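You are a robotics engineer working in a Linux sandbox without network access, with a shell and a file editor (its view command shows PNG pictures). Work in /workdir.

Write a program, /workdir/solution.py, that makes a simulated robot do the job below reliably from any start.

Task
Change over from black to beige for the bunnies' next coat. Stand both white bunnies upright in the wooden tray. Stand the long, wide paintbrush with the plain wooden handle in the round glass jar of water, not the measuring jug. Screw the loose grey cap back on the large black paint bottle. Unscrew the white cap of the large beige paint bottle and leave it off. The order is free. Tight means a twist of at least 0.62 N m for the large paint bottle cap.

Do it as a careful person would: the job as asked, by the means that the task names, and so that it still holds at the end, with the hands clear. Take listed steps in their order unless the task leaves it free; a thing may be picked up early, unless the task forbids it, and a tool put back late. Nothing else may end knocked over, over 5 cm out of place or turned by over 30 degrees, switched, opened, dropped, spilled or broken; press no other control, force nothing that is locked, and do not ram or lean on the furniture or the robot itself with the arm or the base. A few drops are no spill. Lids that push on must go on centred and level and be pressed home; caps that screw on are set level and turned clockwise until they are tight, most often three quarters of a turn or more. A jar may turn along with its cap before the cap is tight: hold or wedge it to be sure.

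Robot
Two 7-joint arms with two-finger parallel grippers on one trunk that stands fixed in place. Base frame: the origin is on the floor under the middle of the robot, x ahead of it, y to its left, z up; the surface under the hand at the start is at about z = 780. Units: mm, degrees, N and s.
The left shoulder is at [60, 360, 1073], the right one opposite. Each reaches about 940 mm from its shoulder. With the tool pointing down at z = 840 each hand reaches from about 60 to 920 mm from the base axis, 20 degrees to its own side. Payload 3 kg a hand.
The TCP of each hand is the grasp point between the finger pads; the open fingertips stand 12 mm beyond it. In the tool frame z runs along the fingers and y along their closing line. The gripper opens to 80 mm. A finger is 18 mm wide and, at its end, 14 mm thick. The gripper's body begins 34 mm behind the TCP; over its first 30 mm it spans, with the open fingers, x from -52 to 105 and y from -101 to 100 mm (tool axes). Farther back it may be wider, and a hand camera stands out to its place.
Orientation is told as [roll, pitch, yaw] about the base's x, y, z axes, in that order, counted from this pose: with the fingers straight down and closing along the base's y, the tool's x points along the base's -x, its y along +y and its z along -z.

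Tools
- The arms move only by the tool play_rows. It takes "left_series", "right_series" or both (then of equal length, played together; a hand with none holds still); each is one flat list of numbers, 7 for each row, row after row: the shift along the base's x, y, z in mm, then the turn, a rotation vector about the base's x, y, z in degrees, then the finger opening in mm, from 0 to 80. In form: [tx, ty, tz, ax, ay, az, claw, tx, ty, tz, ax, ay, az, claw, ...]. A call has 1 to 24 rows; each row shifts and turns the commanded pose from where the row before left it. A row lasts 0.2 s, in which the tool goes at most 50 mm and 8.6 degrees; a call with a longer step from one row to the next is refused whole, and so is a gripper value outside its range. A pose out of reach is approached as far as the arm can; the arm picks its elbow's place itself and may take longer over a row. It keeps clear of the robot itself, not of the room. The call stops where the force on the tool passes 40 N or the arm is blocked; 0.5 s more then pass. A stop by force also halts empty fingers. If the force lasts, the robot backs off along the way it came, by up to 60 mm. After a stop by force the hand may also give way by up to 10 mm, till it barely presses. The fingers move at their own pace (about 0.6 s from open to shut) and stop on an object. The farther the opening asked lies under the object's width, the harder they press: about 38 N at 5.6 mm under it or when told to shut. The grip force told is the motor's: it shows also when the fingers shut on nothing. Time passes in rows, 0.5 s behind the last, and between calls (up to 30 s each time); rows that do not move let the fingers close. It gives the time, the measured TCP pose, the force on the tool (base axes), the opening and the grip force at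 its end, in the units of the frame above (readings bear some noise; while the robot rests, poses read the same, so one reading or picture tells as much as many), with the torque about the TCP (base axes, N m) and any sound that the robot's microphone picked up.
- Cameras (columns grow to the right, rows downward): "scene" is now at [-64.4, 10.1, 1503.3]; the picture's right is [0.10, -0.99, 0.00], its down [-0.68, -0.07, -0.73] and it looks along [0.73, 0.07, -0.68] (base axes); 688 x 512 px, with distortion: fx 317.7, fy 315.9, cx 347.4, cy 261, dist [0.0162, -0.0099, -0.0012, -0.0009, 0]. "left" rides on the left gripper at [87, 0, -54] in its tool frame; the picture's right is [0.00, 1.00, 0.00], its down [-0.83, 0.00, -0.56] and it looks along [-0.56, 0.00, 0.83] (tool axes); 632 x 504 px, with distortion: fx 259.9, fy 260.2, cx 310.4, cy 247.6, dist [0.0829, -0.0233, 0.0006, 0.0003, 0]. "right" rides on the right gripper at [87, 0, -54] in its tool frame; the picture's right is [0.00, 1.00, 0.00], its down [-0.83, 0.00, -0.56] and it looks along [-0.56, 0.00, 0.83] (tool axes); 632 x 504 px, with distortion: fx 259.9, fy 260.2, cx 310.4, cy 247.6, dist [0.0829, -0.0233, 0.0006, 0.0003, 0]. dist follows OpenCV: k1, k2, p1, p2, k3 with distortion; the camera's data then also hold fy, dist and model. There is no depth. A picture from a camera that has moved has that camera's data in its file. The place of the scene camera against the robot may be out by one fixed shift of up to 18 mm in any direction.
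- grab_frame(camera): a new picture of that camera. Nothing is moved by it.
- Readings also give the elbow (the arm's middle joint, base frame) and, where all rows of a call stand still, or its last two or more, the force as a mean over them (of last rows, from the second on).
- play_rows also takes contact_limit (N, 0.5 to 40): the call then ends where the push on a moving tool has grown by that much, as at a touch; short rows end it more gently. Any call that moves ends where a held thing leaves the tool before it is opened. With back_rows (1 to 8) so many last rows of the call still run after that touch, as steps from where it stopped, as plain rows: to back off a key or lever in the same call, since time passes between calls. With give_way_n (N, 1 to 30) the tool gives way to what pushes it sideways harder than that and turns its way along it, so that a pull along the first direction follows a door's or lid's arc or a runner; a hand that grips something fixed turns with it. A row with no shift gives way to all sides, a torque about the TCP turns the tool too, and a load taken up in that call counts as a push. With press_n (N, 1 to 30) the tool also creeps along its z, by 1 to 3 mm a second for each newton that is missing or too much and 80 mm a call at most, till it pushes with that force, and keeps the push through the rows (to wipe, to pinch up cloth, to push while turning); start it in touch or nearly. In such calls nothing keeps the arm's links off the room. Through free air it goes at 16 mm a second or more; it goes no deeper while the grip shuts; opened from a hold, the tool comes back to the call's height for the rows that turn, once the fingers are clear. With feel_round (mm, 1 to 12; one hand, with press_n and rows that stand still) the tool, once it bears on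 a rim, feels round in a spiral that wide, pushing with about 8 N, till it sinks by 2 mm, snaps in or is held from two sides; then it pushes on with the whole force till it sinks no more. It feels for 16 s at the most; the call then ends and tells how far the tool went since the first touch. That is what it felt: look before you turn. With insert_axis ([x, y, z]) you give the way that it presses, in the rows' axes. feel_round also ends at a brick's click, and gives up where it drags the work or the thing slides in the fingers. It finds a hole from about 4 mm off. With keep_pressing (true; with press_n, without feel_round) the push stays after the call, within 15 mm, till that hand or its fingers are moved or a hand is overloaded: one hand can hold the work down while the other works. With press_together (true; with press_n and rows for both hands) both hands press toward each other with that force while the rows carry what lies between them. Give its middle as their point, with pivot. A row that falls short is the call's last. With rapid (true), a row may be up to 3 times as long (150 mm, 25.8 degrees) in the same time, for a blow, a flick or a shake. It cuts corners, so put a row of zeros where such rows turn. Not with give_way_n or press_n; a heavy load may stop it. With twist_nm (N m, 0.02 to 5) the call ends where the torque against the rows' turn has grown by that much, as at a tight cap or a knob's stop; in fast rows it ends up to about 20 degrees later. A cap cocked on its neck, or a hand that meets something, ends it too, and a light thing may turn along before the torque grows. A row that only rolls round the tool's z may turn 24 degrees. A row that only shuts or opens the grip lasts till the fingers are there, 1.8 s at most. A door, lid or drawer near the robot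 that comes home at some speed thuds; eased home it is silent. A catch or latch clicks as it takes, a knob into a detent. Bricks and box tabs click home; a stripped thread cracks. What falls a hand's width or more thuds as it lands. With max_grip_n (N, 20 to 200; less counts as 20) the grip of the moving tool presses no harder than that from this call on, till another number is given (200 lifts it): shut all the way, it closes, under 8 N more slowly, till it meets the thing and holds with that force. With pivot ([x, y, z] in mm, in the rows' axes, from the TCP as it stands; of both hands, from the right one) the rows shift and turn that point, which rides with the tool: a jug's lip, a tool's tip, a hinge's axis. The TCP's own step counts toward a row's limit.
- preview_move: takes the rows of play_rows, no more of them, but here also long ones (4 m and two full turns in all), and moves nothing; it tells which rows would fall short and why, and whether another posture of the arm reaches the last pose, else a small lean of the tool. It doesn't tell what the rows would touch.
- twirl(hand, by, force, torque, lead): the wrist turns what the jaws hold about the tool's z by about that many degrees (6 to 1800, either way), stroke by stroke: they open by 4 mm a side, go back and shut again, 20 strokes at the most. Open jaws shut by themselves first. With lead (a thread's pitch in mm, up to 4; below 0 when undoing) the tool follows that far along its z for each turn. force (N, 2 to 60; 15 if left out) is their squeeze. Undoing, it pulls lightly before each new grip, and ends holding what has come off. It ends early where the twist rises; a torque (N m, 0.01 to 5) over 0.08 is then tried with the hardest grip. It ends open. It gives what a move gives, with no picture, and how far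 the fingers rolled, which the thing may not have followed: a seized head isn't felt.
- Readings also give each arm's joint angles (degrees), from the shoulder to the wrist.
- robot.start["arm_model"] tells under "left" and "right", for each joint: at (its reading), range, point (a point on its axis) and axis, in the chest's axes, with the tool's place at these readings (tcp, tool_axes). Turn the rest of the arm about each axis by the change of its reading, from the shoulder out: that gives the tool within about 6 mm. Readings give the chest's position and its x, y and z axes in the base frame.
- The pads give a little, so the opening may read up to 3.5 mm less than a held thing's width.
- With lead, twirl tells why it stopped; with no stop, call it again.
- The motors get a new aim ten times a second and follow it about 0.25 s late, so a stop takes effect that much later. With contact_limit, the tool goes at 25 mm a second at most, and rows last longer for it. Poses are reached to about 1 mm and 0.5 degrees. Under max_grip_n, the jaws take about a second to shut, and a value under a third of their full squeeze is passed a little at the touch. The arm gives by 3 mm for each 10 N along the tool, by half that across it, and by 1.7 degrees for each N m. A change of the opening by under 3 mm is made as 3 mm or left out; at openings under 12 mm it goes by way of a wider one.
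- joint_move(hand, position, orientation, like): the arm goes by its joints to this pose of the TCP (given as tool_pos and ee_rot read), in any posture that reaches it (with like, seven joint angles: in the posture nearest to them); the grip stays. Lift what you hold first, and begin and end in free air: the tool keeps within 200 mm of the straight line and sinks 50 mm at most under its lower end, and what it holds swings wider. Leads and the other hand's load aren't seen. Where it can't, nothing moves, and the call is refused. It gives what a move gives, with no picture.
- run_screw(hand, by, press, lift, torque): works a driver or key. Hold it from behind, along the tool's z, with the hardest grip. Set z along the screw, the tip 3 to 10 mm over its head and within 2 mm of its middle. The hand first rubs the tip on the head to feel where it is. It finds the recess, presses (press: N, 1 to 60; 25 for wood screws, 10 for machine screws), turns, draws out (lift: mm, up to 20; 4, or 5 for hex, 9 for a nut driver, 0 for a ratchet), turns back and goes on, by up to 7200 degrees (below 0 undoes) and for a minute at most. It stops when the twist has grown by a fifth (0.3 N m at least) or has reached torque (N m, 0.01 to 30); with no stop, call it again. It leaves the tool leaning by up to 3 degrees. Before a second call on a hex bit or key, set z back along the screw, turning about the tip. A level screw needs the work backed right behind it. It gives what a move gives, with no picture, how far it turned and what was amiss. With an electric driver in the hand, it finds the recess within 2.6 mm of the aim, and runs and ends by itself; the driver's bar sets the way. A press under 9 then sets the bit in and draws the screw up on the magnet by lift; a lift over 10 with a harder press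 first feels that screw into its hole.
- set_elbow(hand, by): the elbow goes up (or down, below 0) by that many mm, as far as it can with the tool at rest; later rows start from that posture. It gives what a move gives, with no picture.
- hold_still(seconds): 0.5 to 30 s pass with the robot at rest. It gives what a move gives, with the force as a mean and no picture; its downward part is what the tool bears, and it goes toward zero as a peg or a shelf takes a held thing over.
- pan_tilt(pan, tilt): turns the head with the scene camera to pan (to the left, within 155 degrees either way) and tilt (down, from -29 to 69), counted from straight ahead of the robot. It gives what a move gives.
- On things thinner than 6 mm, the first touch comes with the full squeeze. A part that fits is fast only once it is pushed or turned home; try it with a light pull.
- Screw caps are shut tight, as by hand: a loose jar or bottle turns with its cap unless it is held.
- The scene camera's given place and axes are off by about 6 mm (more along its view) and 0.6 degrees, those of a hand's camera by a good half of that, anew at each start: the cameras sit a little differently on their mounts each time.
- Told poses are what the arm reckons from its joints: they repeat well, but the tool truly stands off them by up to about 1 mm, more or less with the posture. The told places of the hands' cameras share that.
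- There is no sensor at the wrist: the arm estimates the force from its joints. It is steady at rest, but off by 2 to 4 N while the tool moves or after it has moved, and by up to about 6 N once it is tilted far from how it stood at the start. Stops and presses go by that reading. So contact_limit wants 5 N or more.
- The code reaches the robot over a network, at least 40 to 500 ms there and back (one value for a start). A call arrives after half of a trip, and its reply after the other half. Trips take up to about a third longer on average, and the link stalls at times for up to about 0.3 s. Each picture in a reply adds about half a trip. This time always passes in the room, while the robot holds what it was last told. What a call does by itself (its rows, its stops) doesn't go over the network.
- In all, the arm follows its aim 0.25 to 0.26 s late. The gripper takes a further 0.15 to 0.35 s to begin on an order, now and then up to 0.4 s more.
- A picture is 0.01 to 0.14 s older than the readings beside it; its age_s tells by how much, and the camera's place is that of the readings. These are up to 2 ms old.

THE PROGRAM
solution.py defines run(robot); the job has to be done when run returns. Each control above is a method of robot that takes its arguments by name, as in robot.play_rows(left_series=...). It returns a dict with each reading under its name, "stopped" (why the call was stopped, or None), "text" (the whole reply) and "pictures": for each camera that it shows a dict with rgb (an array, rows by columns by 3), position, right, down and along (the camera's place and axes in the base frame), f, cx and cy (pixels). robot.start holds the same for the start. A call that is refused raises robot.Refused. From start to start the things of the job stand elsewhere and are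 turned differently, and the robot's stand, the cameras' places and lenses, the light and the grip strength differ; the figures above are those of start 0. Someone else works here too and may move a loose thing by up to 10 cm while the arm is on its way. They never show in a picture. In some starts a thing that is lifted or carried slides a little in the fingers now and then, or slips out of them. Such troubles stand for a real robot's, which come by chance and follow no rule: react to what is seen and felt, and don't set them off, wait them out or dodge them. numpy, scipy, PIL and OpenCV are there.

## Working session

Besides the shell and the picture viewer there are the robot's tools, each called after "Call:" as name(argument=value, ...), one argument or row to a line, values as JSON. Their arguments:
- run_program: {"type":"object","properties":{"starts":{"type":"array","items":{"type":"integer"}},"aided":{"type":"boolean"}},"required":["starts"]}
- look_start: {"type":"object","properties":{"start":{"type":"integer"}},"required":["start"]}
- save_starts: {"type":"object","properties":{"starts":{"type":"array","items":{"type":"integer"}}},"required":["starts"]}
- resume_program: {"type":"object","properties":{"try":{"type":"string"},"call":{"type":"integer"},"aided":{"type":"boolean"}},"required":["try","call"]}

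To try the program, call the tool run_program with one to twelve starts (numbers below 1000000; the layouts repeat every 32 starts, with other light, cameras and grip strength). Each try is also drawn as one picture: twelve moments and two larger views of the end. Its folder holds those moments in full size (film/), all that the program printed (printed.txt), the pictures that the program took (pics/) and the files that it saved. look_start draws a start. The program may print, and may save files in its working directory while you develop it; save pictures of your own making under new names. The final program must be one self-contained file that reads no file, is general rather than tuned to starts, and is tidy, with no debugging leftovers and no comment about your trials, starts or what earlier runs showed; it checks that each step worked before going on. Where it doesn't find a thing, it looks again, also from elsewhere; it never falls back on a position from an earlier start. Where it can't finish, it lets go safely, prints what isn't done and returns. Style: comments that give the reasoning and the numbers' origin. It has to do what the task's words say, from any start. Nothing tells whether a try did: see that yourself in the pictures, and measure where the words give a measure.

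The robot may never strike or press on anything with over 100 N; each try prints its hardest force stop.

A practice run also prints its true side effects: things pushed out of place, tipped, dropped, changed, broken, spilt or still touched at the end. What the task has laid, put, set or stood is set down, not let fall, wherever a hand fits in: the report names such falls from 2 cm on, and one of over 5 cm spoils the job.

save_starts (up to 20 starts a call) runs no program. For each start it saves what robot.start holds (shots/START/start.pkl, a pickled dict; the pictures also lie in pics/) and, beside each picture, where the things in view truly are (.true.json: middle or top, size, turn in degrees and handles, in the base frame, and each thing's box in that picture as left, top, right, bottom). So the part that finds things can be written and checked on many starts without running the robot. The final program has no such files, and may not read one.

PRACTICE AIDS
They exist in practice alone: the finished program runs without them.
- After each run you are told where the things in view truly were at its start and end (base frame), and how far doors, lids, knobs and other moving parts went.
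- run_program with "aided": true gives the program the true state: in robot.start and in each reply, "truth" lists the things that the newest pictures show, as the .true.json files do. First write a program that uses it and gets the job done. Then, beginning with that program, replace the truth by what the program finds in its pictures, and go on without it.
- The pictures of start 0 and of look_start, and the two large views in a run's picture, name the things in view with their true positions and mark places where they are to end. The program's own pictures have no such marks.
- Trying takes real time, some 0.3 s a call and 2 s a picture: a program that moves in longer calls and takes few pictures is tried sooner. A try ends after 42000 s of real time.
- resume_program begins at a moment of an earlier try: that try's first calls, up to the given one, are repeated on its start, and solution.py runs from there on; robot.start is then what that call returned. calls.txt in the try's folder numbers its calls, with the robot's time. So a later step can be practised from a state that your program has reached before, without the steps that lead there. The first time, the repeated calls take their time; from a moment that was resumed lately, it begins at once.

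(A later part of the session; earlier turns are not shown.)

```bash
cd /workdir && cat src/p4.py
```

```text
# ------------------------------------------------------------------- planning

HOVER = 55          # a hand comes in and leaves along its fingers for this far
STROKE = 72         # degrees of one turn of the wrist: 24 slow rows
CAP_GRIP = 924      # TCP height for turning a cap, which spans 907 to 931 when it is on
BACK = pose([0, 0, -HOVER])
FACINGS = (DOWN, turn(z=180) @ DOWN)    # the camera on one side of a grasp or on the other

# A tool pose in a thing's own frame. The fingers come in at the opening and should then
# shut to about the width. The cost is in the points that merits() gives.
Grasp = namedtuple("Grasp", "pose opening width cost")
# A way to pick a thing up; tool is the grasp's pose in the base frame.
Choice = namedtuple("Choice", "merit arm grasp tool")


def pinch(shape, tool):
    """The Grasp that comes of shutting the pads there, centred on what they meet.

    Its cost is the larger angle at which the squeeze bears on the two surfaces.
    """
    points, normals = apply(np.linalg.inv(tool), shape.skin[0]), shape.skin[1] @ tool[:3, :3]
    x, y, z = points.T
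    between = (np.abs(x) < 9) & (np.abs(z - 2) < 7)
    if not between.any() or z.min() < -31:      # nothing there, or the palm would touch
        return Grasp(tool, OPEN, 0, 90)
    low, high = y[between].min(), y[between].max()
    ends = between & (y < low + 1), between & (y > high - 1)        # the pads give a little
    line = unit(points[ends[1]].mean(0) - points[ends[0]].mean(0))
    slant = np.degrees(np.arccos(min(1, *(abs(unit(normals[end].mean(0)) @ line) for end in ends))))
    return Grasp(tool @ pose([0, (low + high) / 2, 0]), OPEN, 3 * round((high - low) / 3), slant)


def upright_grasps():
    """Across a bunny's head, with the palm just over the ears, or else from nose to tail."""
    for facing, lean in product(FACINGS, range(-30, 31, 15)):
        for twist, roll in product((-24, -12, 0, 12, 24), (-15, 0, 15)):
            tool = pose([-12, 0, 29], turn(z=twist) @ turn(y=lean) @ turn(x=roll) @ facing)
            yield Grasp(tool, OPEN, 26, abs(twist) / 6 + abs(lean) / 6 + abs(roll) / 3)
        # The tail is 14 mm lower than the nose; level fingers would wedge it against the bench.
        tool = pose([2, 0, 27], turn(y=14) @ turn(z=90) @ turn(y=lean) @ facing)
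        yield Grasp(tool, OPEN, 56, 18 + abs(lean) / 6)


def righting_grasps(bunny):
    """Round a lying bunny's body, level with paws and tail, along the axis that it has to turn about."""
    rest = bunny.shape.rests[bunny.rest]
    axis = np.abs(rest[2, :2]).argmin()
    middle, yaw = apply(rest, [2, 0, 15]), azimuth(rest[:, axis]) + 90
    middle[2] = max(middle[2], 18, bunny.top - bunny.spot[2] - 31)      # fingertips, palm
    for facing, lean in product(FACINGS, range(-60, 61, 5)):
        tool = pose(middle, turn(z=yaw) @ turn(y=lean) @ facing)
        yield Grasp(np.linalg.inv(rest) @ tool, OPEN, (50, 34)[axis], 0)


def freeing_grasps(bunny):
    """Any firm pinch that may get a lying bunny out of a corner, if need be above the tray's rim."""
    unrest = np.linalg.inv(bunny.shape.rests[bunny.rest])
    for yaw, lean, height in product(range(0, 180, 15), range(-40, 41, 20), (19, 25, 32)):
        tools = [unrest @ pose(axes=turn(z=yaw)) @ pose([aside, 0, height], turn(y=lean) @ DOWN)
                 for aside in range(-18, 19, 6)]
        for tool, _, width, slant in sorted((pinch(bunny.shape, tool) for tool in tools),
                                            key=lambda grasp: grasp.cost)[:2]:
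            if slant < 22 and width > 24:       # the ears and feet are too frail a hold
                yield from (Grasp(tool @ pose(axes=turn(z=spin)), OPEN, width, slant / 2 + height / 2)
                            for spin in (0, 180))


def bunny_grasps(bunny):
    """Where room is short, the fingers open less."""
    grasps = [*righting_grasps(bunny), *freeing_grasps(bunny)] if bunny.rest else upright_grasps()
    return [Grasp(tool, min(OPEN, width + slack), width, cost + extra)
            for tool, _, width, cost in grasps for slack, extra in ((30, 0), (16, 10))]


def cap_grasps(cap):
    """Across the wall, the fingertips 4 mm above the bench or past the middle of a cap on its side.

    The cap may sit a little off the middle of the 18 mm wide pads. To tip a fallen
    one by a quarter turn, the hand leans by half of that towards its top.
    """
    unrest, height = np.linalg.inv(cap.shape.rests[cap.rest]), 27 if cap.rest == 1 else 16
    grasps, most = [], 60 if cap.rest else 30
    for facing, lean, aside in product(FACINGS, range(-most, most + 1, 6), (-4, 0, 4)):
        tool = pose([aside, 0, height + abs(lean) / 15], turn(y=lean) @ facing)
        cost = abs(aside - 4) / 4 + abs(lean - 48) / 12 if cap.rest else abs(aside) + abs(lean) / 2
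        grasps.append(Grasp(unrest @ tool, 72, 51, cost))
    return grasps


def brush_grasps(_):
    """On the handle, best 165 mm from the tip and so well out of the jar, the camera to its end."""
    return [Grasp(pose([Brush.TIP - reach, 0, 13.5 + abs(lean) / 10], turn(y=lean) @ DOWN), 36,
                  np.interp(reach, [110, 190, 245], [10, 7.5, 4.7]), abs(reach - 165) / 6 + abs(lean) / 3)
            for reach, lean in product(range(65, 246, 10), range(-30, 31, 15))]


def holding_pose(bottle, way):
    """A hand round a bottle's waist, coming from that azimuth with its camera underneath.

    At this height and 20 degrees of dip the camera clears the bench and the palm
    clears the other hand's fingers by about 10 mm each. The TCP stays 5 mm short
    of the axis to keep the palm off the bottle.
    """
    axes = turn(z=way + 180) @ turn(y=-70) @ DOWN
    return pose(bottle.spot + 5 * heading(way) + 93 * UP, axes)


def tray_places(tray, others):
    """Upright poses on the tray's floor, best off its middle so that two bunnies fit."""
    places = []
    for along, across in product((-90, -60, -30, 30, 60, 90), (-16, 0, 16)):
        spot = apply(tray.pose, [along, across, Tray.FLOOR])
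        if all(np.linalg.norm((spot - other.spot)[:2]) > 75 for other in others):
            cost = abs(abs(along) - 60) / 10 + abs(across) / 4
            places += [(pose(spot, turn(z=yaw)), cost) for yaw in range(0, 360, 30)]
    return places


def jar_places(jar):
    """Poses of the brush in the jar, its tip at the foot of the wall.

    It comes to rest on the far lip 34 degrees from the vertical; a little steeper
    keeps it off the lip until it is let go.
    """
    return [(pose(jar.spot, turn(z=way)) @ Brush.standing([26, 0, 8], slope), (66 - slope) / 2)
            for way, slope in product(range(0, 360, 10), (60, 66))]


def spare_places(thing, bench, room, arms):
    """Poses for a thing on bare bench, the nearer to where it is now the better.

    The front of the bench is preferred: farther back lies paper, which looks bare
    but is dragged along by opening fingers.
    """
    spots = np.insert(bench.spots(25), 2, TABLE, axis=1)
    bare = (bench.inset > 60) & (cv2.erode(bench.bare, disc(36)) > 0)
    roomy = room.gaps(np.array([pose(at) for at in spots]), ring(40, 2)) > 12
    spots = spots[bare[cell_of(spots)] & roomy]
    costs = np.linalg.norm(spots - thing.spot, axis=1) / 25 + 20 * (spots[:, 0] > bench.front + 215)
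    chosen = []
    for i in np.argsort(costs):
        if len(chosen) < 24 and all(np.linalg.norm(spots[i] - spots[k]) > 45 for k in chosen):
            chosen.append(i)
    footings = [(pose(spots[i], turn(z=yaw)), costs[i]) for i in chosen for yaw in range(0, 360, 30)]
    if thing.rest and isinstance(thing.shape, Bunny):
        return righting_places(thing, footings, room, arms)
    if thing.rest and isinstance(thing.shape, Cap):
        return tipping_places(thing, footings, room, arms)
    under = thing.shape.balls[:, :3] * [1, 1, 0] + 9 * UP
    gaps = room.gaps(np.array([place for place, _ in footings]), under)
    return [(place, cost) for (place, cost), gap in zip(footings, gaps)
            if gap > 12 and bench.inset[cell_of(apply(place, under))].min() > 20]


def halfway_places(footings, rest, onward, room, arms):
    """Poses for a thing still lying, the better the more room they leave for an onward grasp."""
    lying = np.array([footing for footing, _ in footings]) @ rest
    best = np.max([merits(arm, lying @ tool, room) for arm in arms for tool in onward], 0)
    return [(place, cost + 30 - max(merit, -60)) for place, (_, cost), merit in zip(lying, footings, best)]


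def righting_places(bunny, footings, room, arms):
    """Poses for a lying bunny on the footings.

    It has to turn by more than the hand can lean without touching the bench, so it
    is set down up to 25 degrees short of upright: it rocks onto its base from 34.
    Failing that it is laid where a hand can lean far over its ears to take it anew.
    """
    hinge, rest = unit(np.cross(bunny.pose[2, :3], UP)), bunny.shape.rests[bunny.rest]
    places = [(footing @ pose(17 * np.sin(np.radians(tilt)) * UP, turn(*tilt * hinge)), cost + tilt / 2)
              for footing, cost in footings for tilt in (15, 20, 25)]
    leaning = [grasp.pose for grasp in righting_grasps(bunny)
               if abs(lean_of(-(rest @ grasp.pose)[:3, 2]) @ rest[:3, :3] @ hinge - 50) < 2.5]
    return places + halfway_places(footings, rest, leaning, room, arms)


def tipping_places(cap, footings, room, arms):
    """Poses for a fallen cap. From upside down it goes onto its side, from there onto its rim.

    Onto its rim it settles from a tilt; on its side it has to be set square.
    """
    side = Cap.tipped(90)
    leaning = [np.linalg.inv(side) @ pose(30 * UP, turn(y=48) @ facing) for facing in FACINGS]
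    places = [(footing @ Cap.tipped(tilt), cost + tilt / 3)
              for footing, cost in footings for tilt in (0, 12, 24) if cap.rest == 1]
    return places + halfway_places(footings, side, leaning, room, arms)


def merits(arm, tools, room, grasp=None):
    """Points for each tool pose: for room round the hand and forearm, and for joint travel left.

    A pose that touches something or is nearly out of reach gets minus infinity;
    one with all the room that counts gets nought.
    """
    hand = hand_points(grasp.opening, grasp.width) if grasp else hand_points(OPEN)
    gaps, merit = room.gaps(tools, np.vstack([hand, apply(BACK, hand)])), np.full(len(tools), -np.inf)
    free = np.flatnonzero(gaps)
    if len(free):
        aloft = tools[free] @ BACK
        aloft[:, 2, 3] = 1010       # where the hand passes above the bottles
        angles, margins = arm.postures(tools[free])
        margins = np.minimum(margins, arm.postures(aloft)[1] + 5)
        gaps = np.minimum(gaps[free], room.gaps_at(arm.undersides(angles)))
        points = 96 / Room.GAPS[-1] - 96 / np.maximum(gaps, 1) + np.minimum(margins - 25, 0) / 2
        merit[free] = np.where((margins > 8) & (gaps > 0), points, -np.inf)
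    for failed in arm.failed:
        merit -= 15 * (np.linalg.norm((tools - failed)[:, :3] * [150, 150, 1, 1], axis=(1, 2)) < 70)
    return merit - np.maximum(0, -arm.side * tools[:, 1, 3]) / 15      # each arm to its own side


def best_place(arm, places, grasp, room):
    """The best of places (poses and costs) for a thing held so: its merit and the tool pose."""
    tools = np.array([place for place, _ in places]) @ grasp.pose
    merit = merits(arm, tools, room, grasp) - [cost for _, cost in places]
    return merit.max(), tools[merit.argmax()]


def choices(arms, thing, grasps, room):
    """A Choice for each arm and grasp, best first."""
    spun, found = thing.pose @ np.array([pose(axes=turn(z=spin)) for spin in thing.shape.spins]), []
    for arm, stroke in product(arms, {(grasp.opening, grasp.width) for grasp in grasps}):
        alike = [grasp for grasp in grasps if (grasp.opening, grasp.width) == stroke]
        tools = np.array([spun @ grasp.pose for grasp in alike])
        table = merits(arm, np.vstack(tools), room, alike[0]).reshape(len(alike), -1)
        found += [Choice(row.max() - grasp.cost, arm, grasp, poses[row.argmax()])
                  for row, grasp, poses in zip(table, alike, tools)]
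    return sorted(found, key=lambda choice: -choice.merit)


def best_transfer(ranked, places, room):
    """The one of the ranked choices that does best at both ends, with its merit for both."""
    best, good = Choice(-np.inf, None, None, None), 0
    cheapest = min((cost for _, cost in places), default=np.inf)
    for merit, arm, grasp, tool in ranked[:80]:
        if merit - cheapest <= best.merit + 2 or good == 12:
            break
        placing = best_place(arm, places, grasp, room)[0]
        good += placing > -15
        if merit + placing > best.merit:
            best = Choice(merit + placing, arm, grasp, tool)
    return best


def best_hold(arms, bottle, cap, room):
    """The arm that holds a bottle, the arm that turns its cap, and the holder's azimuth.

    If the cap lies on the bench, the turner has to fetch it past the holder.
    """
    best, choice = -np.inf, None
    for holder, turner in (arms, arms[::-1]):
        ways = holder.side * np.arange(15, 181, 7.5)
        holding = np.array([holding_pose(bottle, way) for way in ways])
        turning = [np.array([upright_tool(bottle.spot, CAP_GRIP, way + end) for way in ways])
                   for end in (-STROKE / 2, STROKE / 2)]
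        merit = np.min([merits(holder, holding, room)]
                       + [merits(turner, tools, room) for tools in turning], 0)
        merit -= np.abs(np.abs(ways) - 85) / 8      # straight from the side is the easiest way in
        links = holder.chain.links(holder.postures(holding)[0])
        if cap:
            turning.append(upright_tool(cap.spot, 800, azimuth(cap.spot - turner.shoulder))[None])
            near = [np.linalg.norm((apply(tool, hand_points(OPEN)) - cap.spot)[:, :2], axis=1).min()
                    for tool in holding]
            merit -= np.maximum(0, np.subtract(150, near)) / 3
        for tools in turning:
            others = turner.chain.links(turner.postures(tools)[0])
            between = np.linalg.norm(links[:, :, None] - others[:, None], axis=3).min((1, 2))
            merit -= np.maximum(0, 170 - between) / 2       # links are some 120 mm thick
        if merit.max() > best:
            best, choice = merit.max(), (holder, turner, ways[merit.argmax()])
    if choice is None:
        raise Trouble("there is no room to hold the bottle")
    return choice
```

```bash
cd /workdir && sed -n 1,300p src/p5.py
```

```text
# -------------------------------------------------------------------- the job

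KINDS = {"tray": [TRAY], "jar": [JAR], "brush": [BRUSH], "wheel": [WHEEL],
         "grey cap": GREY_CAPS, "white cap": WHITE_CAPS,
         "black bottle": [BLACK_OPEN, BLACK_CAPPED], "beige bottle": [BEIGE_CAPPED, BEIGE_OPEN],
         "first bunny": [BUNNY], "second bunny": [BUNNY]}
BUNNIES = ("first bunny", "second bunny")
# What a dropped thing may look like when it has come to lean on another.
PROPPED = {"brush": PROPPED_BRUSHES, **dict.fromkeys(BUNNIES, [PROPPED_BUNNY])}
TIGHT = 0.9     # N m: the 0.62 asked for and twice the scatter of the torque reading
TRIES = 9       # how often a step is begun before it is given up
# Places and yaws from which the left hand surveys the bench; the right one mirrors them.
# The last looks across, to show the labels of bottles that the others see from straight above.
OUTLOOKS = [(400, 500, 1060, 15), (400, 170, 1060, 0), (640, 170, 1060, 0), (380, 70, 1130, -70)]


class Job:
    def __init__(self, robot):
        self.arms = [Arm(robot, "left"), Arm(robot, "right")]
        self.things = {}        # the latest sighting of each thing that is not in a hand
        self.leads = {}         # other places to look for it
        self.cap_fell = None    # the spot near which the white cap was lost, if it was
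        self.bench, self.surveys = None, 0
        self.set_down = []      # where bunnies have been set in the tray
        self.holder = None      # the arm that holds a bottle
        self.screwed, self.tight = 0, False     # how far the grey cap has been turned

    # ------------------------------------------------------------- looking

    def floor(self, spots):
        """Height of what a thing would stand on at these spots."""
        heights = np.full(len(spots), TABLE)
        if "tray" in self.things:
            inside = np.abs(apply(np.linalg.inv(self.things["tray"].pose), np.c_[spots, heights]))
            heights += Tray.FLOOR * (inside[:, :2] < [140, 65]).all(1)
        return heights

    def find(self, name, views, around=None, reach=125, kinds=KINDS):
        """Sightings of a thing in the views, best first."""
        found = []
        for shape in kinds.get(name, []):
            carried = isinstance(shape, (Bunny, Cap, Brush))
            floor = self.floor if carried else lambda spots: np.full(len(spots), TABLE)
            spots = self.bench.spots(shape.pitch, around, reach)
            found += search(shape, views, spots, floor, 8 if around is None or reach > 125 else 4)
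        for view in views:
            view.maps.clear()       # they are large, and the next thing needs others
        taken = [thing for other, thing in self.things.items()
                 if other != name and ("bottle" in other or {name, other} == set(BUNNIES))]
        return sorted((one for one in found if all(one.gap(thing) > 30 for thing in taken)),
                      key=lambda one: -one.score)

    def survey(self):
        """Look over the whole bench, from somewhat different angles each time."""
        views, swing = [], (0, 20, -20)[self.surveys % 3]
        if self.bench:
            self.clear_hands()
        for arm in self.arms:
            arm.move(arm.parking)
            arm.straighten()
        for arm in self.arms:
            own = []
            for x, y, z, yaw in OUTLOOKS:
                arm.move(pose([x, y * arm.side, z], turn(z=(yaw + swing) * arm.side) @ turn(y=10) @ DOWN))
                own.append(arm.snap())
            arm.move(arm.parking)
            if not self.surveys:
                arm.mount = calibrate_mount(own)
                for view in own:
                    view.mount = arm.mount
            views += own
        self.bench, self.surveys = Bench(views), self.surveys + 1
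        sought = [name for name in KINDS if name != "white cap" or self.cap_fell is not None]
        earlier = {name: [self.things.pop(name)] for name in sought if name in self.things}
        for name in sought:
            # White things are many, so a dropped white cap is sought only round where it fell.
            found = self.find(name, views, self.cap_fell if name == "white cap" else None, 350)
            lost = [arm.lost for arm in self.arms
                    if arm.lost and arm.lost.shape in KINDS[name] + PROPPED.get(name, [])]
            self.leads[name] = earlier.get(name, []) + lost + found
            if found and (found[0].sure or name in BUNNIES):
                self.things[name] = found[0]
        self.bench.note_clutter(self.things.values())

    def close_views(self, thing, arm):
        """Three pictures of a thing from just above it, from different sides.

        After a mishap it may have rolled up to a bottle, so what those hide is left out.
        """
        line = (thing.spot - arm.shoulder) * [1, 1, 0]
        over = arm.shoulder + unit(line) * np.clip(np.linalg.norm(line), 340, 760)     # in easy reach
        height, views = max(970, thing.top + 70), []
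        screens = [other.spot + np.vstack([ring(26, 60), ring(26, 150)])
                   for name, other in self.things.items()
                   if self.surveys > 1 and "bottle" in name and thing.top < other.top - 60]
        for yaw in azimuth(line) + np.array([-55, 0, 55]):
            tool = upright_tool(over - 20 * heading(yaw), height, yaw)
            self.travel(arm, self.lowest_clear(arm, tool, tool, height)[0])
            views.append(arm.snap(screens))
        return views

    def make_out(self, name, views, around):
        """Sure sightings in close views. After a mishap, a propped one may fit clearly better."""
        found = [one for one in self.find(name, views, around) if one.sure]
        for propped in self.find(name, views, around, kinds=PROPPED if self.surveys > 1 else {}):
            rivals = [one for one in found if one.gap(propped) < 40]
            if propped.sure and propped.edges > max([0.4] + [one.edges for one in rivals]) + 0.1:
                found = [one for one in found if one not in rivals] + [propped]
        return sorted(found, key=lambda one: -one.score)

    def inspect(self, name, arm=None):
        """Look at a thing from close by; if it is not there, follow the other leads."""
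        leads, tried = ([self.things[name]] if name in self.things else []) + self.leads[name], []
        while leads and len(tried) < 4:
            lead = leads.pop(0)
            if any(lead.gap(other) < 30 for other in tried):
                continue
            tried.append(lead)
            free = [one for one in self.arms if one is not self.holder]
            looker = arm or min(free, key=lambda one: np.linalg.norm(one.shoulder - lead.spot))
            found = self.make_out(name, self.close_views(lead, looker), lead.spot)
            near = [one for one in found if one.gap(lead) < 40 and one.score > found[0].score - 0.3]
            if near:
                self.things[name] = near[0]
                return near[0]
            leads = found[:1] + leads
        self.things.pop(name, None)
        raise Trouble(f"the {name} was not found")

    def still_there(self, name, arm):
        """Whether a picture from where the hand is now shows the thing where it was."""
        views, before = [arm.snap()], self.things[name]
        now, shape = polish(before, views), before.shape
        rivals = [one for one in self.find(name, views, before.spot)
                  if one.gap(before) > shape.play and one.edges > now.edges and one.score > now.score]
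        return now.gap(before) < shape.play and now.edges > shape.least[1] and not rivals

    # -------------------------------------------------------------- moving

    def room(self, *without):
        """The room that the things, but for the named ones, and the holding arm leave."""
        others = [thing for name, thing in self.things.items() if name not in without]
        others += [self.holder] if self.holder else []
        return Room(np.maximum(height_map(others), self.bench.clutter))

    def lowest_clear(self, arm, start, goal, lowest):
        """Both poses raised to the lowest level at which the way between them is clear.

        A load is carried low, so that it falls little if it slips. An empty hand
        passes above the bottles, wherever someone may have put them.
        """
        room, points = self.room(), arm.points
        bottom = TABLE + (CLUTTER_HEIGHT + 10 if arm.load else 165)
        for level in range(int(lowest), 1120, 12):
            ends = [raised(end, max(0, level - end[2, 3])) for end in (start, goal)]
            path = arm.path(*ends, 15)
            if (path[:, 2, :3] @ points.T + path[:, 2, 3:]).min() > bottom and room.gaps(path, points).min() >= 18:
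                break
        return ends

    def travel(self, arm, goal):
        """Up, across and straight down to a pose, the other arm being out of the way."""
        for other in self.arms:
            if other not in (arm, self.holder) and apart(other.pose, other.parking) > 20:
                self.travel_alone(other, other.parking)
        self.travel_alone(arm, goal)

    def travel_alone(self, arm, goal):
        start, end = self.lowest_clear(arm, arm.pose, goal, 830)
        step = 25 if arm.load else 40
        if start[2, 3] > arm.pose[2, 3] + 1:
            arm.move(start, step)
        arm.move(end, step)
        arm.straighten()
        if end[2, 3] > goal[2, 3] + 1:
            arm.move(goal, step, contact_limit=10)

    def approach(self, name, plan):
        """Go to the pose that plan() gives, and plan anew if the thing has been moved meanwhile."""
        misled = False      # whether the single picture has proved wrong against three
        for _ in range(4):
            arm, tool, choice = plan()
            self.travel(arm, tool)
            if misled or self.still_there(name, arm):
                return arm, choice
            before = self.things[name]
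            misled = self.inspect(name, arm).gap(before) < before.shape.play
        raise Trouble(f"the {name} is not where it seemed to be")

    def pick(self, name, grasps, places, arms):
        """Pick a thing up so that it can be put at one of the places; returns the arm.

        Where that is too cramped or too far, or the thing has fallen over, it is
        set down on bare bench instead, and None is returned.
        """
        def plan():
            thing, room = self.things[name], self.room(name)
            ranked = choices(arms, thing, grasps(thing), room)
            best = direct = best_transfer(ranked, [] if thing.rest else places(), room)
            if direct.merit < -40:
                aside = best_transfer(ranked, spare_places(thing, self.bench, room, arms), room)
                best = direct if direct.merit > aside.merit - 15 else aside
            if best.arm is None:
                self.drag_free(thing, arms, room)
                raise Trouble(f"there was no room to grasp the {name}")
            best.arm.grip(best.grasp.opening)
            return best.arm, best.tool @ BACK, (best.grasp, best.tool, best is direct)

        arm, (grasp, tool, direct) = self.approach(name, plan)
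        arm.move(tool, 5, contact_limit=8)
        width = arm.grip(0)
        if abs(width - grasp.width) > 2 + 0.25 * grasp.width:
            raise Trouble(f"the {name} is not in the fingers as it should be")
        thing = self.things.pop(name)
        arm.load = Load(thing.shape, tool @ np.linalg.inv(grasp.pose), arm.pose, width, grasp.opening)
        arm.move(raised(arm.pose, 25), 6)
        if name in BUNNIES:
            self.shed_paper(arm)
        if direct:
            return arm
        self.put_aside(arm, name, thing)
        self.inspect(name)
        return None

    def drag_free(self, thing, arms, room):
        """Draw a thing out of a corner under the tips of the shut fingers, if they get at it."""
        around = np.vstack([ring(radius, 0, 24) for radius in range(30, 71, 8)])
        shift = pose(35 * unit(room.gaps_at((thing.spot + around + 9 * UP)[:, None]) @ around))
        tools = np.array([upright_tool(thing.spot, thing.top + 16, yaw) @ pose(axes=turn(y=lean))
                          for lean, yaw in product((0, -25, 25), range(0, 360, 30))])
        table = np.min([[merits(arm, end, room, Grasp(None, 0, 0, 0)) for arm in arms]
                        for end in (tools, shift @ tools)], 0)
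        if table.max() > -np.inf:
            row, column = np.unravel_index(table.argmax(), table.shape)
            arm, tool = arms[row], tools[column]
            arm.grip(0)
            self.travel(arm, tool @ BACK)
            arm.move(tool, 5, contact_limit=8)
            arm.feel(raised(tool, -18), 1, contact_limit=5)
            arm.feel(shift @ arm.pose, 2, press_n=6)
            arm.feel(arm.pose @ BACK, 12)

    def shed_paper(self, arm):
        """Twist a bunny both ways just above the bench, as far as there is room.

        A corner of the sheet that it stood on may be caught in its base. The sheet
        follows a lift or a pull, but not a twist of 30 degrees or more.
        """
        room, start = self.room(), arm.pose
        middle = apply(start @ arm.load.pose, 25 * UP)
        for sense in (-1, 1):
            for angle in (45, 30, 15):
                goal = pose(middle, turn(z=sense * angle)) @ pose(-middle) @ start
                path = arm.path(arm.pose, goal, 6)
                if room.gaps(path, arm.points).all() and merits(arm, path, room).min() > -np.inf:
                    arm.move(goal, 6)
                    break

    def fetch(self, name, grasps, places, arms):
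        """Pick a thing up, after righting or moving it if need be; returns the arm."""
        for _ in range(4):
            arm = self.pick(name, grasps, places, arms)
            if arm:
                return arm
        raise Trouble(f"no good hold on the {name} was found")

    def upright_cap(self, name):
        """Look at a loose cap, and turn it back onto its rim if it has fallen otherwise."""
        self.inspect(name)
        for _ in range(5):
            if not self.things[name].rest:
                return self.things[name]
            self.pick(name, cap_grasps, list, self.arms)
        raise Trouble(f"the {name} could not be turned upright")

    def place_for(self, arm, places):
        """The tool pose that puts the load at the best of the places.

        The hold is never quite the planned one, so 2 mm of height are granted if need be.
        """
        grasp = Grasp(np.linalg.inv(arm.load.pose), arm.load.opening, arm.load.width, 0)
        for slack in (0, 2):
            merit, tool = best_place(arm, [(raised(place, slack), cost) for place, cost in places],
                                     grasp, self.room())
            if merit > -np.inf:
                return raised(tool, -slack)
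        raise Trouble("there is no room to set the load down")

    def lower(self, arm, tool, early):
        """Lower the load until it touches, which may be at most so many mm above the pose."""
        touched = arm.feel(raised(tool, -12), 1.6, contact_limit=6)
        if not touched or arm.pose[2, 3] > tool[2, 3] + early:
            raise Trouble("the load did not touch down where it should")

    def let_go(self, arm, name):
        """Open, note where the thing has been left, and draw back along the fingers."""
        load = arm.load
        left = arm.pose @ load.pose
```

```bash
cd /workdir && sed -n 300,600p src/p5.py
```

```text
        left = arm.pose @ load.pose
        rest = int(np.argmax([way[2, :3] @ left[2, :3] for way in load.shape.rests]))
        footing = left @ np.linalg.inv(load.shape.rests[rest])
        spot = [*footing[:2, 3], self.floor(footing[None, :2, 3])[0]]
        self.things[name] = Sighting(load.shape, spot, azimuth(footing[:, 0]), rest)
        arm.grip(load.opening)
        arm.move(arm.pose @ BACK, 12)

    def put_aside(self, arm, name, thing):
        """Set the load down on bare bench near where the thing was."""
        tool = self.place_for(arm, spare_places(thing, self.bench, self.room(), self.arms))
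        self.travel(arm, raised(tool, 32))
        self.lower(arm, tool, 30)
        self.let_go(arm, name)

    def retire(self, arm):
        """Put back what an arm holds, open its fingers and park it."""
        if arm.load:
            origin = arm.load.origin
            if apart(arm.pose, origin) > 5:
                self.travel_alone(arm, raised(origin, 32))
            arm.feel(raised(origin, -10), 1.6, contact_limit=6)
        if arm.pose[2, 3] < 965:
            arm.grip(min(OPEN, arm.read("opening") + 30))
            arm.feel(arm.pose @ BACK, 12)
        self.holder = None if arm is self.holder else self.holder
        try:
            self.travel_alone(arm, arm.parking)
        except Trouble:     # a joint is at its limit; high up there is room to swing the arm round
            arm.feel(raised(arm.pose, 1100 - arm.pose[2, 3]), 20)
            arm.swing(raised(arm.parking, 40), arm.postures(arm.parking[None])[0][0])
        arm.grip(OPEN)

    def clear_hands(self):
        """The holder leaves last: the other hand is above it."""
        for arm in sorted(self.arms, key=lambda one: one is self.holder):
            self.retire(arm)

    # --------------------------------------------------------------- steps
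    # Each looks first, does nothing if it is done already, and returns whether it was.

    def in_tray(self, name):
        """Whether a bunny stands in the tray, and was set there rather than fell there."""
        bunny = self.things[name]
        inside = np.abs(apply(np.linalg.inv(self.things["tray"].pose), bunny.spot))
        return (not bunny.rest and (inside[:2] < [120, 45]).all()
                and any(bunny.gap(left) < 30 for left in self.set_down))

    def stand_bunnies(self):
        for name in ("tray", *BUNNIES):
            self.inspect(name)

        def hardship(name):
            """The freer or nearer one goes first and is then out of the other's way."""
            bunny = self.things[name]
            merit = choices(self.arms, bunny, bunny_grasps(bunny), self.room(name))[0].merit
            return bunny.gap(self.things["tray"]) / 30 + 20 * (bunny.rest > 0) - merit

        todo = [name for name in BUNNIES if not self.in_tray(name)]
        for name in sorted(todo, key=hardship):
            twin = BUNNIES[name == BUNNIES[0]]

            def places():
                return tray_places(self.things["tray"], [self.things[twin]])

            def plan():
                tool = self.place_for(arm, places())
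                return arm, raised(tool, 50), tool

            arm = self.fetch(name, bunny_grasps, lambda: [] if self.things[name].rest else places(), self.arms)
            _, tool = self.approach("tray", plan)
            arm.move(raised(tool, 26), 5, contact_limit=8)
            self.lower(arm, tool, 12)       # the rim is 16 mm above the floor
            self.let_go(arm, name)
            self.set_down.append(self.things[name])
            self.retire(arm)
        return not todo

    def take_hold(self, name, cap=None):
        """Hold a bottle from the side; returns the other arm and the holder's azimuth."""
        def plan():
            holder, turner, way = best_hold(self.arms, self.things[name], cap, self.room(name))
            return holder, holding_pose(self.things[name], way) @ BACK, (turner, way)

        holder, (turner, way) = self.approach(name, plan)
        holder.move(holding_pose(self.things[name], way), 5, contact_limit=8)
        if abs(holder.grip(0) - 48) > 5:
            raise Trouble(f"the {name} is not in the fingers as it should be")
        self.holder, views = holder, []
        for end in (-STROKE / 2, STROKE / 2):       # the fingers may have shifted it a little
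            self.travel(turner, upright_tool(self.things[name].spot, 1000, way + end))
            views.append(turner.snap())
        self.things[name] = polish(self.things[name], views)
        return turner, way

    def regrip(self, arm, bottle, way, sense):
        """Take a cap on its bottle anew for a stroke in that sense; returns the idle torque.

        The torque reading includes the joint's friction, so it is taken after a short
        run in the sense of the stroke. The fingers stay within 40 degrees of square
        to the holding hand; at about 50 they would meet it.
        """
        arm.grip(64)
        arm.move(upright_tool(bottle.spot, CAP_GRIP, way - sense * (STROKE / 2 + 3)))
        arm.twist(6 * sense, 2)
        idle = arm.read("torque")[2]
        if abs(arm.grip(0) - 51) > 4:
            raise Trouble("the cap is not in the fingers as it should be")
        return idle

    def screw_tight(self, arm, bottle, way):
        """Turn the cap until it resists, then from a fresh grip in small steps until it is tight."""
        idles, resists = [], False
        for _ in range(16):
            idles.append(self.regrip(arm, bottle, way, -1))
            if not resists:
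                # Sinking by 2 mm presses the cap onto its thread with some 6 N.
                turned, resists = arm.twist(-STROKE, 24, sink=2, twist_nm=0.6)
                self.screwed -= turned
                continue
            # The hands give by 4 degrees for each N m, and at some angles the bottle
            # slips in its holder for up to 15 degrees.
            for step in range(16):
                self.screwed -= arm.twist(-1.5, 1, sink=0 if step else 4)[0]
                if arm.read("torque")[2] - np.median(idles) > TIGHT:
                    if self.screwed > 250:      # the thread takes nearly a full turn
                        return
                    self.unscrew(arm, bottle, way, self.screwed + STROKE)   # cocked: let it drop level
                    self.screwed = 0
                    break
            resists = False
        raise Trouble("the grey cap did not get tight")

    def unscrew(self, arm, bottle, way, degrees):
        """Turn a cap back by at least so much, slowly in the stroke that loosens it."""
        for stroke in range(int(np.ceil(degrees / STROKE))):
            self.regrip(arm, bottle, way, 1)
            arm.twist(STROKE, 9 if stroke else 24)

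    def cap_at_hand(self):
        """The loose grey cap; if the holding arm would cover it, it is first moved across."""
        bottle, cap = self.things["black bottle"], self.upright_cap("grey cap")
        _, turner, _ = best_hold(self.arms, bottle, cap, self.room("black bottle"))
        if turner.side * (cap.spot[1] - bottle.spot[1]) > -20:
            return cap
        across = Sighting(cap.shape, bottle.spot + [-150, 150 * turner.side, 0])
        places = spare_places(across, self.bench, self.room("grey cap"), self.arms)
        self.put_aside(self.fetch("grey cap", cap_grasps, lambda: places, self.arms), "grey cap", across)
        return self.inspect("grey cap")

    def close_black(self):
        bottle = self.inspect("black bottle")
        capped = bottle.shape is BLACK_CAPPED
        if capped and self.tight:
            return True
        turner, way = self.take_hold("black bottle", None if capped else self.cap_at_hand())
        bottle = self.things["black bottle"]
        if capped:
            turner.move(upright_tool(bottle.spot, CAP_GRIP, way + STROKE / 2), 5, contact_limit=8)
        else:
            self.screwed, self.tight = 0, False
            above = [(pose(bottle.spot + 220 * UP, turn(z=yaw)), 0) for yaw in range(0, 360, 30)]
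            self.fetch("grey cap", cap_grasps, lambda: above, [turner])
            # A cap rests on the start of the thread 130 mm up, or 13 mm higher on the lip.
            held = np.linalg.inv(turner.load.pose)
            tool = pose(bottle.spot + 130 * UP, turn(z=way - azimuth(held[:3, 1]) + 90)) @ held
            self.travel(turner, raised(tool, 32))
            self.lower(turner, tool, 22)
            if turner.pose[2, 3] > tool[2, 3] + 5:      # it has only 1.5 mm of play
                turner.play([[0] * 6] * 5, press_n=10, feel_round=5)
            if turner.pose[2, 3] > tool[2, 3] + 8:
                raise Trouble("the grey cap did not go onto the neck")
        self.things["black bottle"] = Sighting(BLACK_CAPPED, bottle.spot)
        self.screw_tight(turner, bottle, way)
        self.tight = True
        self.clear_hands()
        return False

    def open_beige(self):
        if self.inspect("beige bottle").shape is BEIGE_OPEN:
            if self.cap_fell is not None:
                self.upright_cap("white cap")
            self.cap_fell = None
            return True
        turner, way = self.take_hold("beige bottle")
        bottle = self.things["beige bottle"]
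        turner.move(upright_tool(bottle.spot, CAP_GRIP, way - STROKE / 2), 5, contact_limit=8)
        # The thread is a turn and a quarter long; from then on a light pull tells if it is off.
        for degrees in (500, 140, 140, 280):
            self.unscrew(turner, bottle, way, degrees)
            on = turner.pose
            if not turner.feel(raised(on, 14), 2, contact_limit=10):
                break
        else:
            raise Trouble("the white cap did not come off")
        cap = Sighting(WHITE_CAPS[0], bottle.spot + (turner.pose[2, 3] - on[2, 3] + 130) * UP)
        turner.load = Load(cap.shape, cap.pose, turner.pose, 51, 72)
        turner.load.origin = raised(on, 2)
        self.things["beige bottle"] = Sighting(BEIGE_OPEN, bottle.spot)
        try:
            turner.move(raised(on, 45), 6)
            self.put_aside(turner, "white cap", cap)
        except Trouble:
            self.cap_fell = np.r_[turner.pose[:2, 3], TABLE]
            self.things["white cap"] = Sighting(cap.shape, self.cap_fell)
            raise
        self.clear_hands()
        return False

    def brush_stands(self):
        """Whether the brush is seen to stand in the jar."""
        wet = self.things["wet brush"]
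        arm = min(self.arms, key=lambda one: np.linalg.norm(one.shoulder - wet.spot))
        views = self.close_views(wet, arm)
        jars = [jar for jar in self.find("jar", views, wet.spot) if jar.sure]
        guess = Sighting(WET_BRUSH, jars[0].spot if jars else wet.spot)
        self.things["wet brush"] = polish(best_near(guess, views, 6, 3, Brush.yaws, WET_BRUSH.sought), views)
        return self.things["wet brush"].sure

    def stand_brush(self):
        if "wet brush" in self.things and self.brush_stands():
            return True
        self.things.pop("wet brush", None)
        self.inspect("jar")
        self.inspect("brush")
        arm = self.fetch("brush", brush_grasps, lambda: jar_places(self.things["jar"]), self.arms)

        def plan():
            """The hand hides the jar once the brush is steep, so it looks first with the brush level."""
            tool = self.place_for(arm, jar_places(self.things["jar"]))
            level = turn(z=azimuth((tool @ arm.load.pose)[:3, 0])) @ arm.load.pose[:3, :3].T
            return arm, pose(self.things["jar"].spot + 195 * UP, level), tool

        _, tool = self.approach("jar", plan)
        along = (tool @ arm.load.pose)[:3, 0]
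        # The tip goes in down the jar's middle and then along the brush to the wall.
        middle = pose(-26 * along / np.linalg.norm(along[:2])) @ tool
        try:
            self.travel(arm, raised(middle, 65))
            arm.move(middle, 5, contact_limit=6)
            arm.feel(tool, 2, contact_limit=6)
            if np.linalg.norm((arm.pose - tool)[:3, 3]) > 20:
                raise Trouble("the brush did not go into the jar")
            arm.grip(arm.load.opening)
        finally:
            if not arm.load:        # let go or lost, it may stand in the jar now
                self.things["wet brush"] = Sighting(WET_BRUSH, self.things["jar"].spot, azimuth(along), 1)
        arm.move(arm.pose @ BACK, 12)
        self.retire(arm)
        return False


def run(robot):
    job = Job(robot)
    # Low things first; the brush comes last because it then stands in the arms' way.
    steps = {"standing the bunnies in the tray": job.stand_bunnies,
             "screwing the grey cap onto the black bottle": job.close_black,
             "taking the white cap off the beige bottle": job.open_beige,
             "standing the brush in the jar": job.stand_brush}
    queue, undone, tries, lost = list(steps), [], dict.fromkeys(steps, 0), True
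    while queue:
        title = queue.pop(0)
        try:
            if lost:
                job.survey()
            lost = False
            if steps[title]():
                continue
            queue.append(title)     # it counts as done only once a fresh look has shown that
        except (Trouble, robot.Refused) as trouble:
            print(f"While {title}: {trouble}.")
            queue.insert(0, title)
            lost = True
        tries[title] += 1
        if tries[title] == TRIES:
            queue.remove(title)
            undone.append(title)
    with suppress(Trouble, robot.Refused):
        job.clear_hands()
    print("Not done: " + "; ".join(undone) + "." if undone else "All done.")
```

```bash
cd /workdir && cat dev/brief.sh; sh dev/brief.sh 041_start301 100 650 | cut -c1-220
```

```text
#!/bin/sh
# brief.sh run from to
awk -v a=$2 -v b=$3 '$1>=a && $1<=b' runs/$1/log.txt | grep -v "  at .* \(970\|1060\) \|  find\|inspect tray\|twist" | sed -e 's/ q .*//' -e 's/; the commanded.*//' -e 's/figurine //' -e 's/wide flat paint//' -e 's/the force on the tool changed.*/contact/' -e 's/  */ /g' | cut -c1-170
 112.4 at left 724 216 862 7 13 -0 -29
 112.4 still first bunny True
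 118.7 grip left 25.4 F 41.1 T -0.12
 120.7 TRUE bunny 700 229 835 yaw 146.0 tilt 0
 123.1 TRUE bunny 702 230 835 yaw 101.0 tilt 0
 127.0 TRUE bunny 699 229 835 yaw -169.0 tilt 0
 128.5 TRUE bunny 700 229 867 yaw -169.0 tilt 0
 128.5 TROUBLE the load slipped out of the left hand
 129.9 TRUE bunny 632 299 792 yaw -111.0 tilt 103
 129.9 stop left 644.3 290.3 866.0 -3.4 14.2 0.0 12.8 | stopped in row 4 (left hand): the held thing left the tool
 223.5 inspect first bunny BUNNY(637 298 780 y240 r2 c0.67 e0.76) err 1.3 0.8
 311.5 inspect second bunny BUNNY(600 134 780 y212 r0 c0.57 e0.78) err 1.0 0.8
 311.5 grasp -5 ('left', '-12 0 29', 'cost 2')
 355.3 at left 622 148 862 -8 13 0 -148
 355.3 still second bunny True
 361.4 grip left 25.6 F 40.9 T -0.26
 363.4 TRUE bunny 599 133 835 yaw -152.0 tilt 0
 365.9 TRUE bunny 598 134 834 yaw 163.0 tilt 0
 369.3 TRUE bunny 599 133 835 yaw -122.0 tilt 1
 370.9 TRUE bunny 599 133 878 yaw -122.0 tilt 1
 375.3 TRUE bunny 398 488 878 yaw -158.0 tilt 2
 376.8 TRUE bunny 398 488 865 yaw -158.0 tilt 2
 376.8 at left 409 495 864 -8 13 0 -150
 376.8 still tray True
 379.3 TRUE bunny 397 489 841 yaw -158.0 tilt 2
 383.6 TRUE bunny 397 489 815 yaw -158.0 tilt 2
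 383.6 stop left 408.5 495.0 815.0 -7.8 12.9 0.0 -150.1 | stopped in row 19 (left hand): contact
 383.6 lowered -0.6 0.4 0.5
 402.1 grasp -inf None
 402.1 grasp -25 ('left', '2 1 15', 'cost 0')
 418.3 at left 624 301 848 -10 -23 0 -23
 418.3 still first bunny True
 424.4 TRUE bunny 630 299 792 yaw -105.0 tilt 104
 424.4 grip left 49.3 F 40.5 T -0.12
 426.4 TRUE bunny 630 300 817 yaw -105.0 tilt 104
 428.9 TRUE bunny 634 305 818 yaw -151.0 tilt 103
 432.5 TRUE bunny 631 294 819 yaw -63.0 tilt 101
 432.5 stop left 648.1 298.0 824.6 8.2 -22.7 0.0 20.2 | stops so far: 1 stopped in row 16 (left hand): the arm was blocked (forearm on something outside)
 432.5 goal 648 299 823 9 -23 0 22 is 648 298 825 8 -23 0 20 joints 42 33 -29 130 27 1 13
 432.5 TROUBLE the left hand did not get to its goal: stopped in row 16 (left hand): the arm was blocked (forearm on something outside)
 433.9 TRUE bunny 631 294 849 yaw -63.0 tilt 98
 433.9 SLID BUNNY 3 -2 -2 -6 opening 49.0 of 49.3
 436.4 TRUE bunny 630 299 849 yaw -105.0 tilt 99
 438.3 TRUE bunny 629 299 826 yaw -105.0 tilt 99
 438.3 at left 645 291 830 -10 -23 0 -23
 443.5 TRUE bunny 630 299 794 yaw -105.0 tilt 99
 443.5 stop left 644.9 291.0 798.6 -9.4 -22.9 0.0 -22.6 | stops so far: 1 stopped in row 23 (left hand): contact
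 445.3 TRUE bunny 629 300 792 yaw -104.0 tilt 103
 537.6 inspect first bunny BUNNY(398 488 785 y208 r0 c0.58 e0.97) err 0.2 -0.5
 579.7 inspect second bunny BUNNY(634 298 780 y246 r2 c0.65 e0.80) err 0.6 -0.2
 579.7 grasp -inf None
 579.7 grasp -28 ('left', '2 1 15', 'cost 0')
 620.0 at left 620 300 848 -7 -24 0 -16
 620.0 still second bunny True
 626.2 TRUE bunny 626 300 792 yaw -99.0 tilt 103
 626.2 grip left 49.1 F 41.5 T -0.11
 628.2 TRUE bunny 626 300 817 yaw -99.0 tilt 103
 630.7 TRUE bunny 630 305 817 yaw -144.0 tilt 103
 634.6 TRUE bunny 626 294 817 yaw -54.0 tilt 103
 637.6 TRUE bunny 626 294 979 yaw -54.0 tilt 103
 637.6 SLID BUNNY 4 -0 -1 -2 opening 49.1 of 49.1
 644.2 TRUE bunny 437 133 1002 yaw 119.0 tilt 24
```

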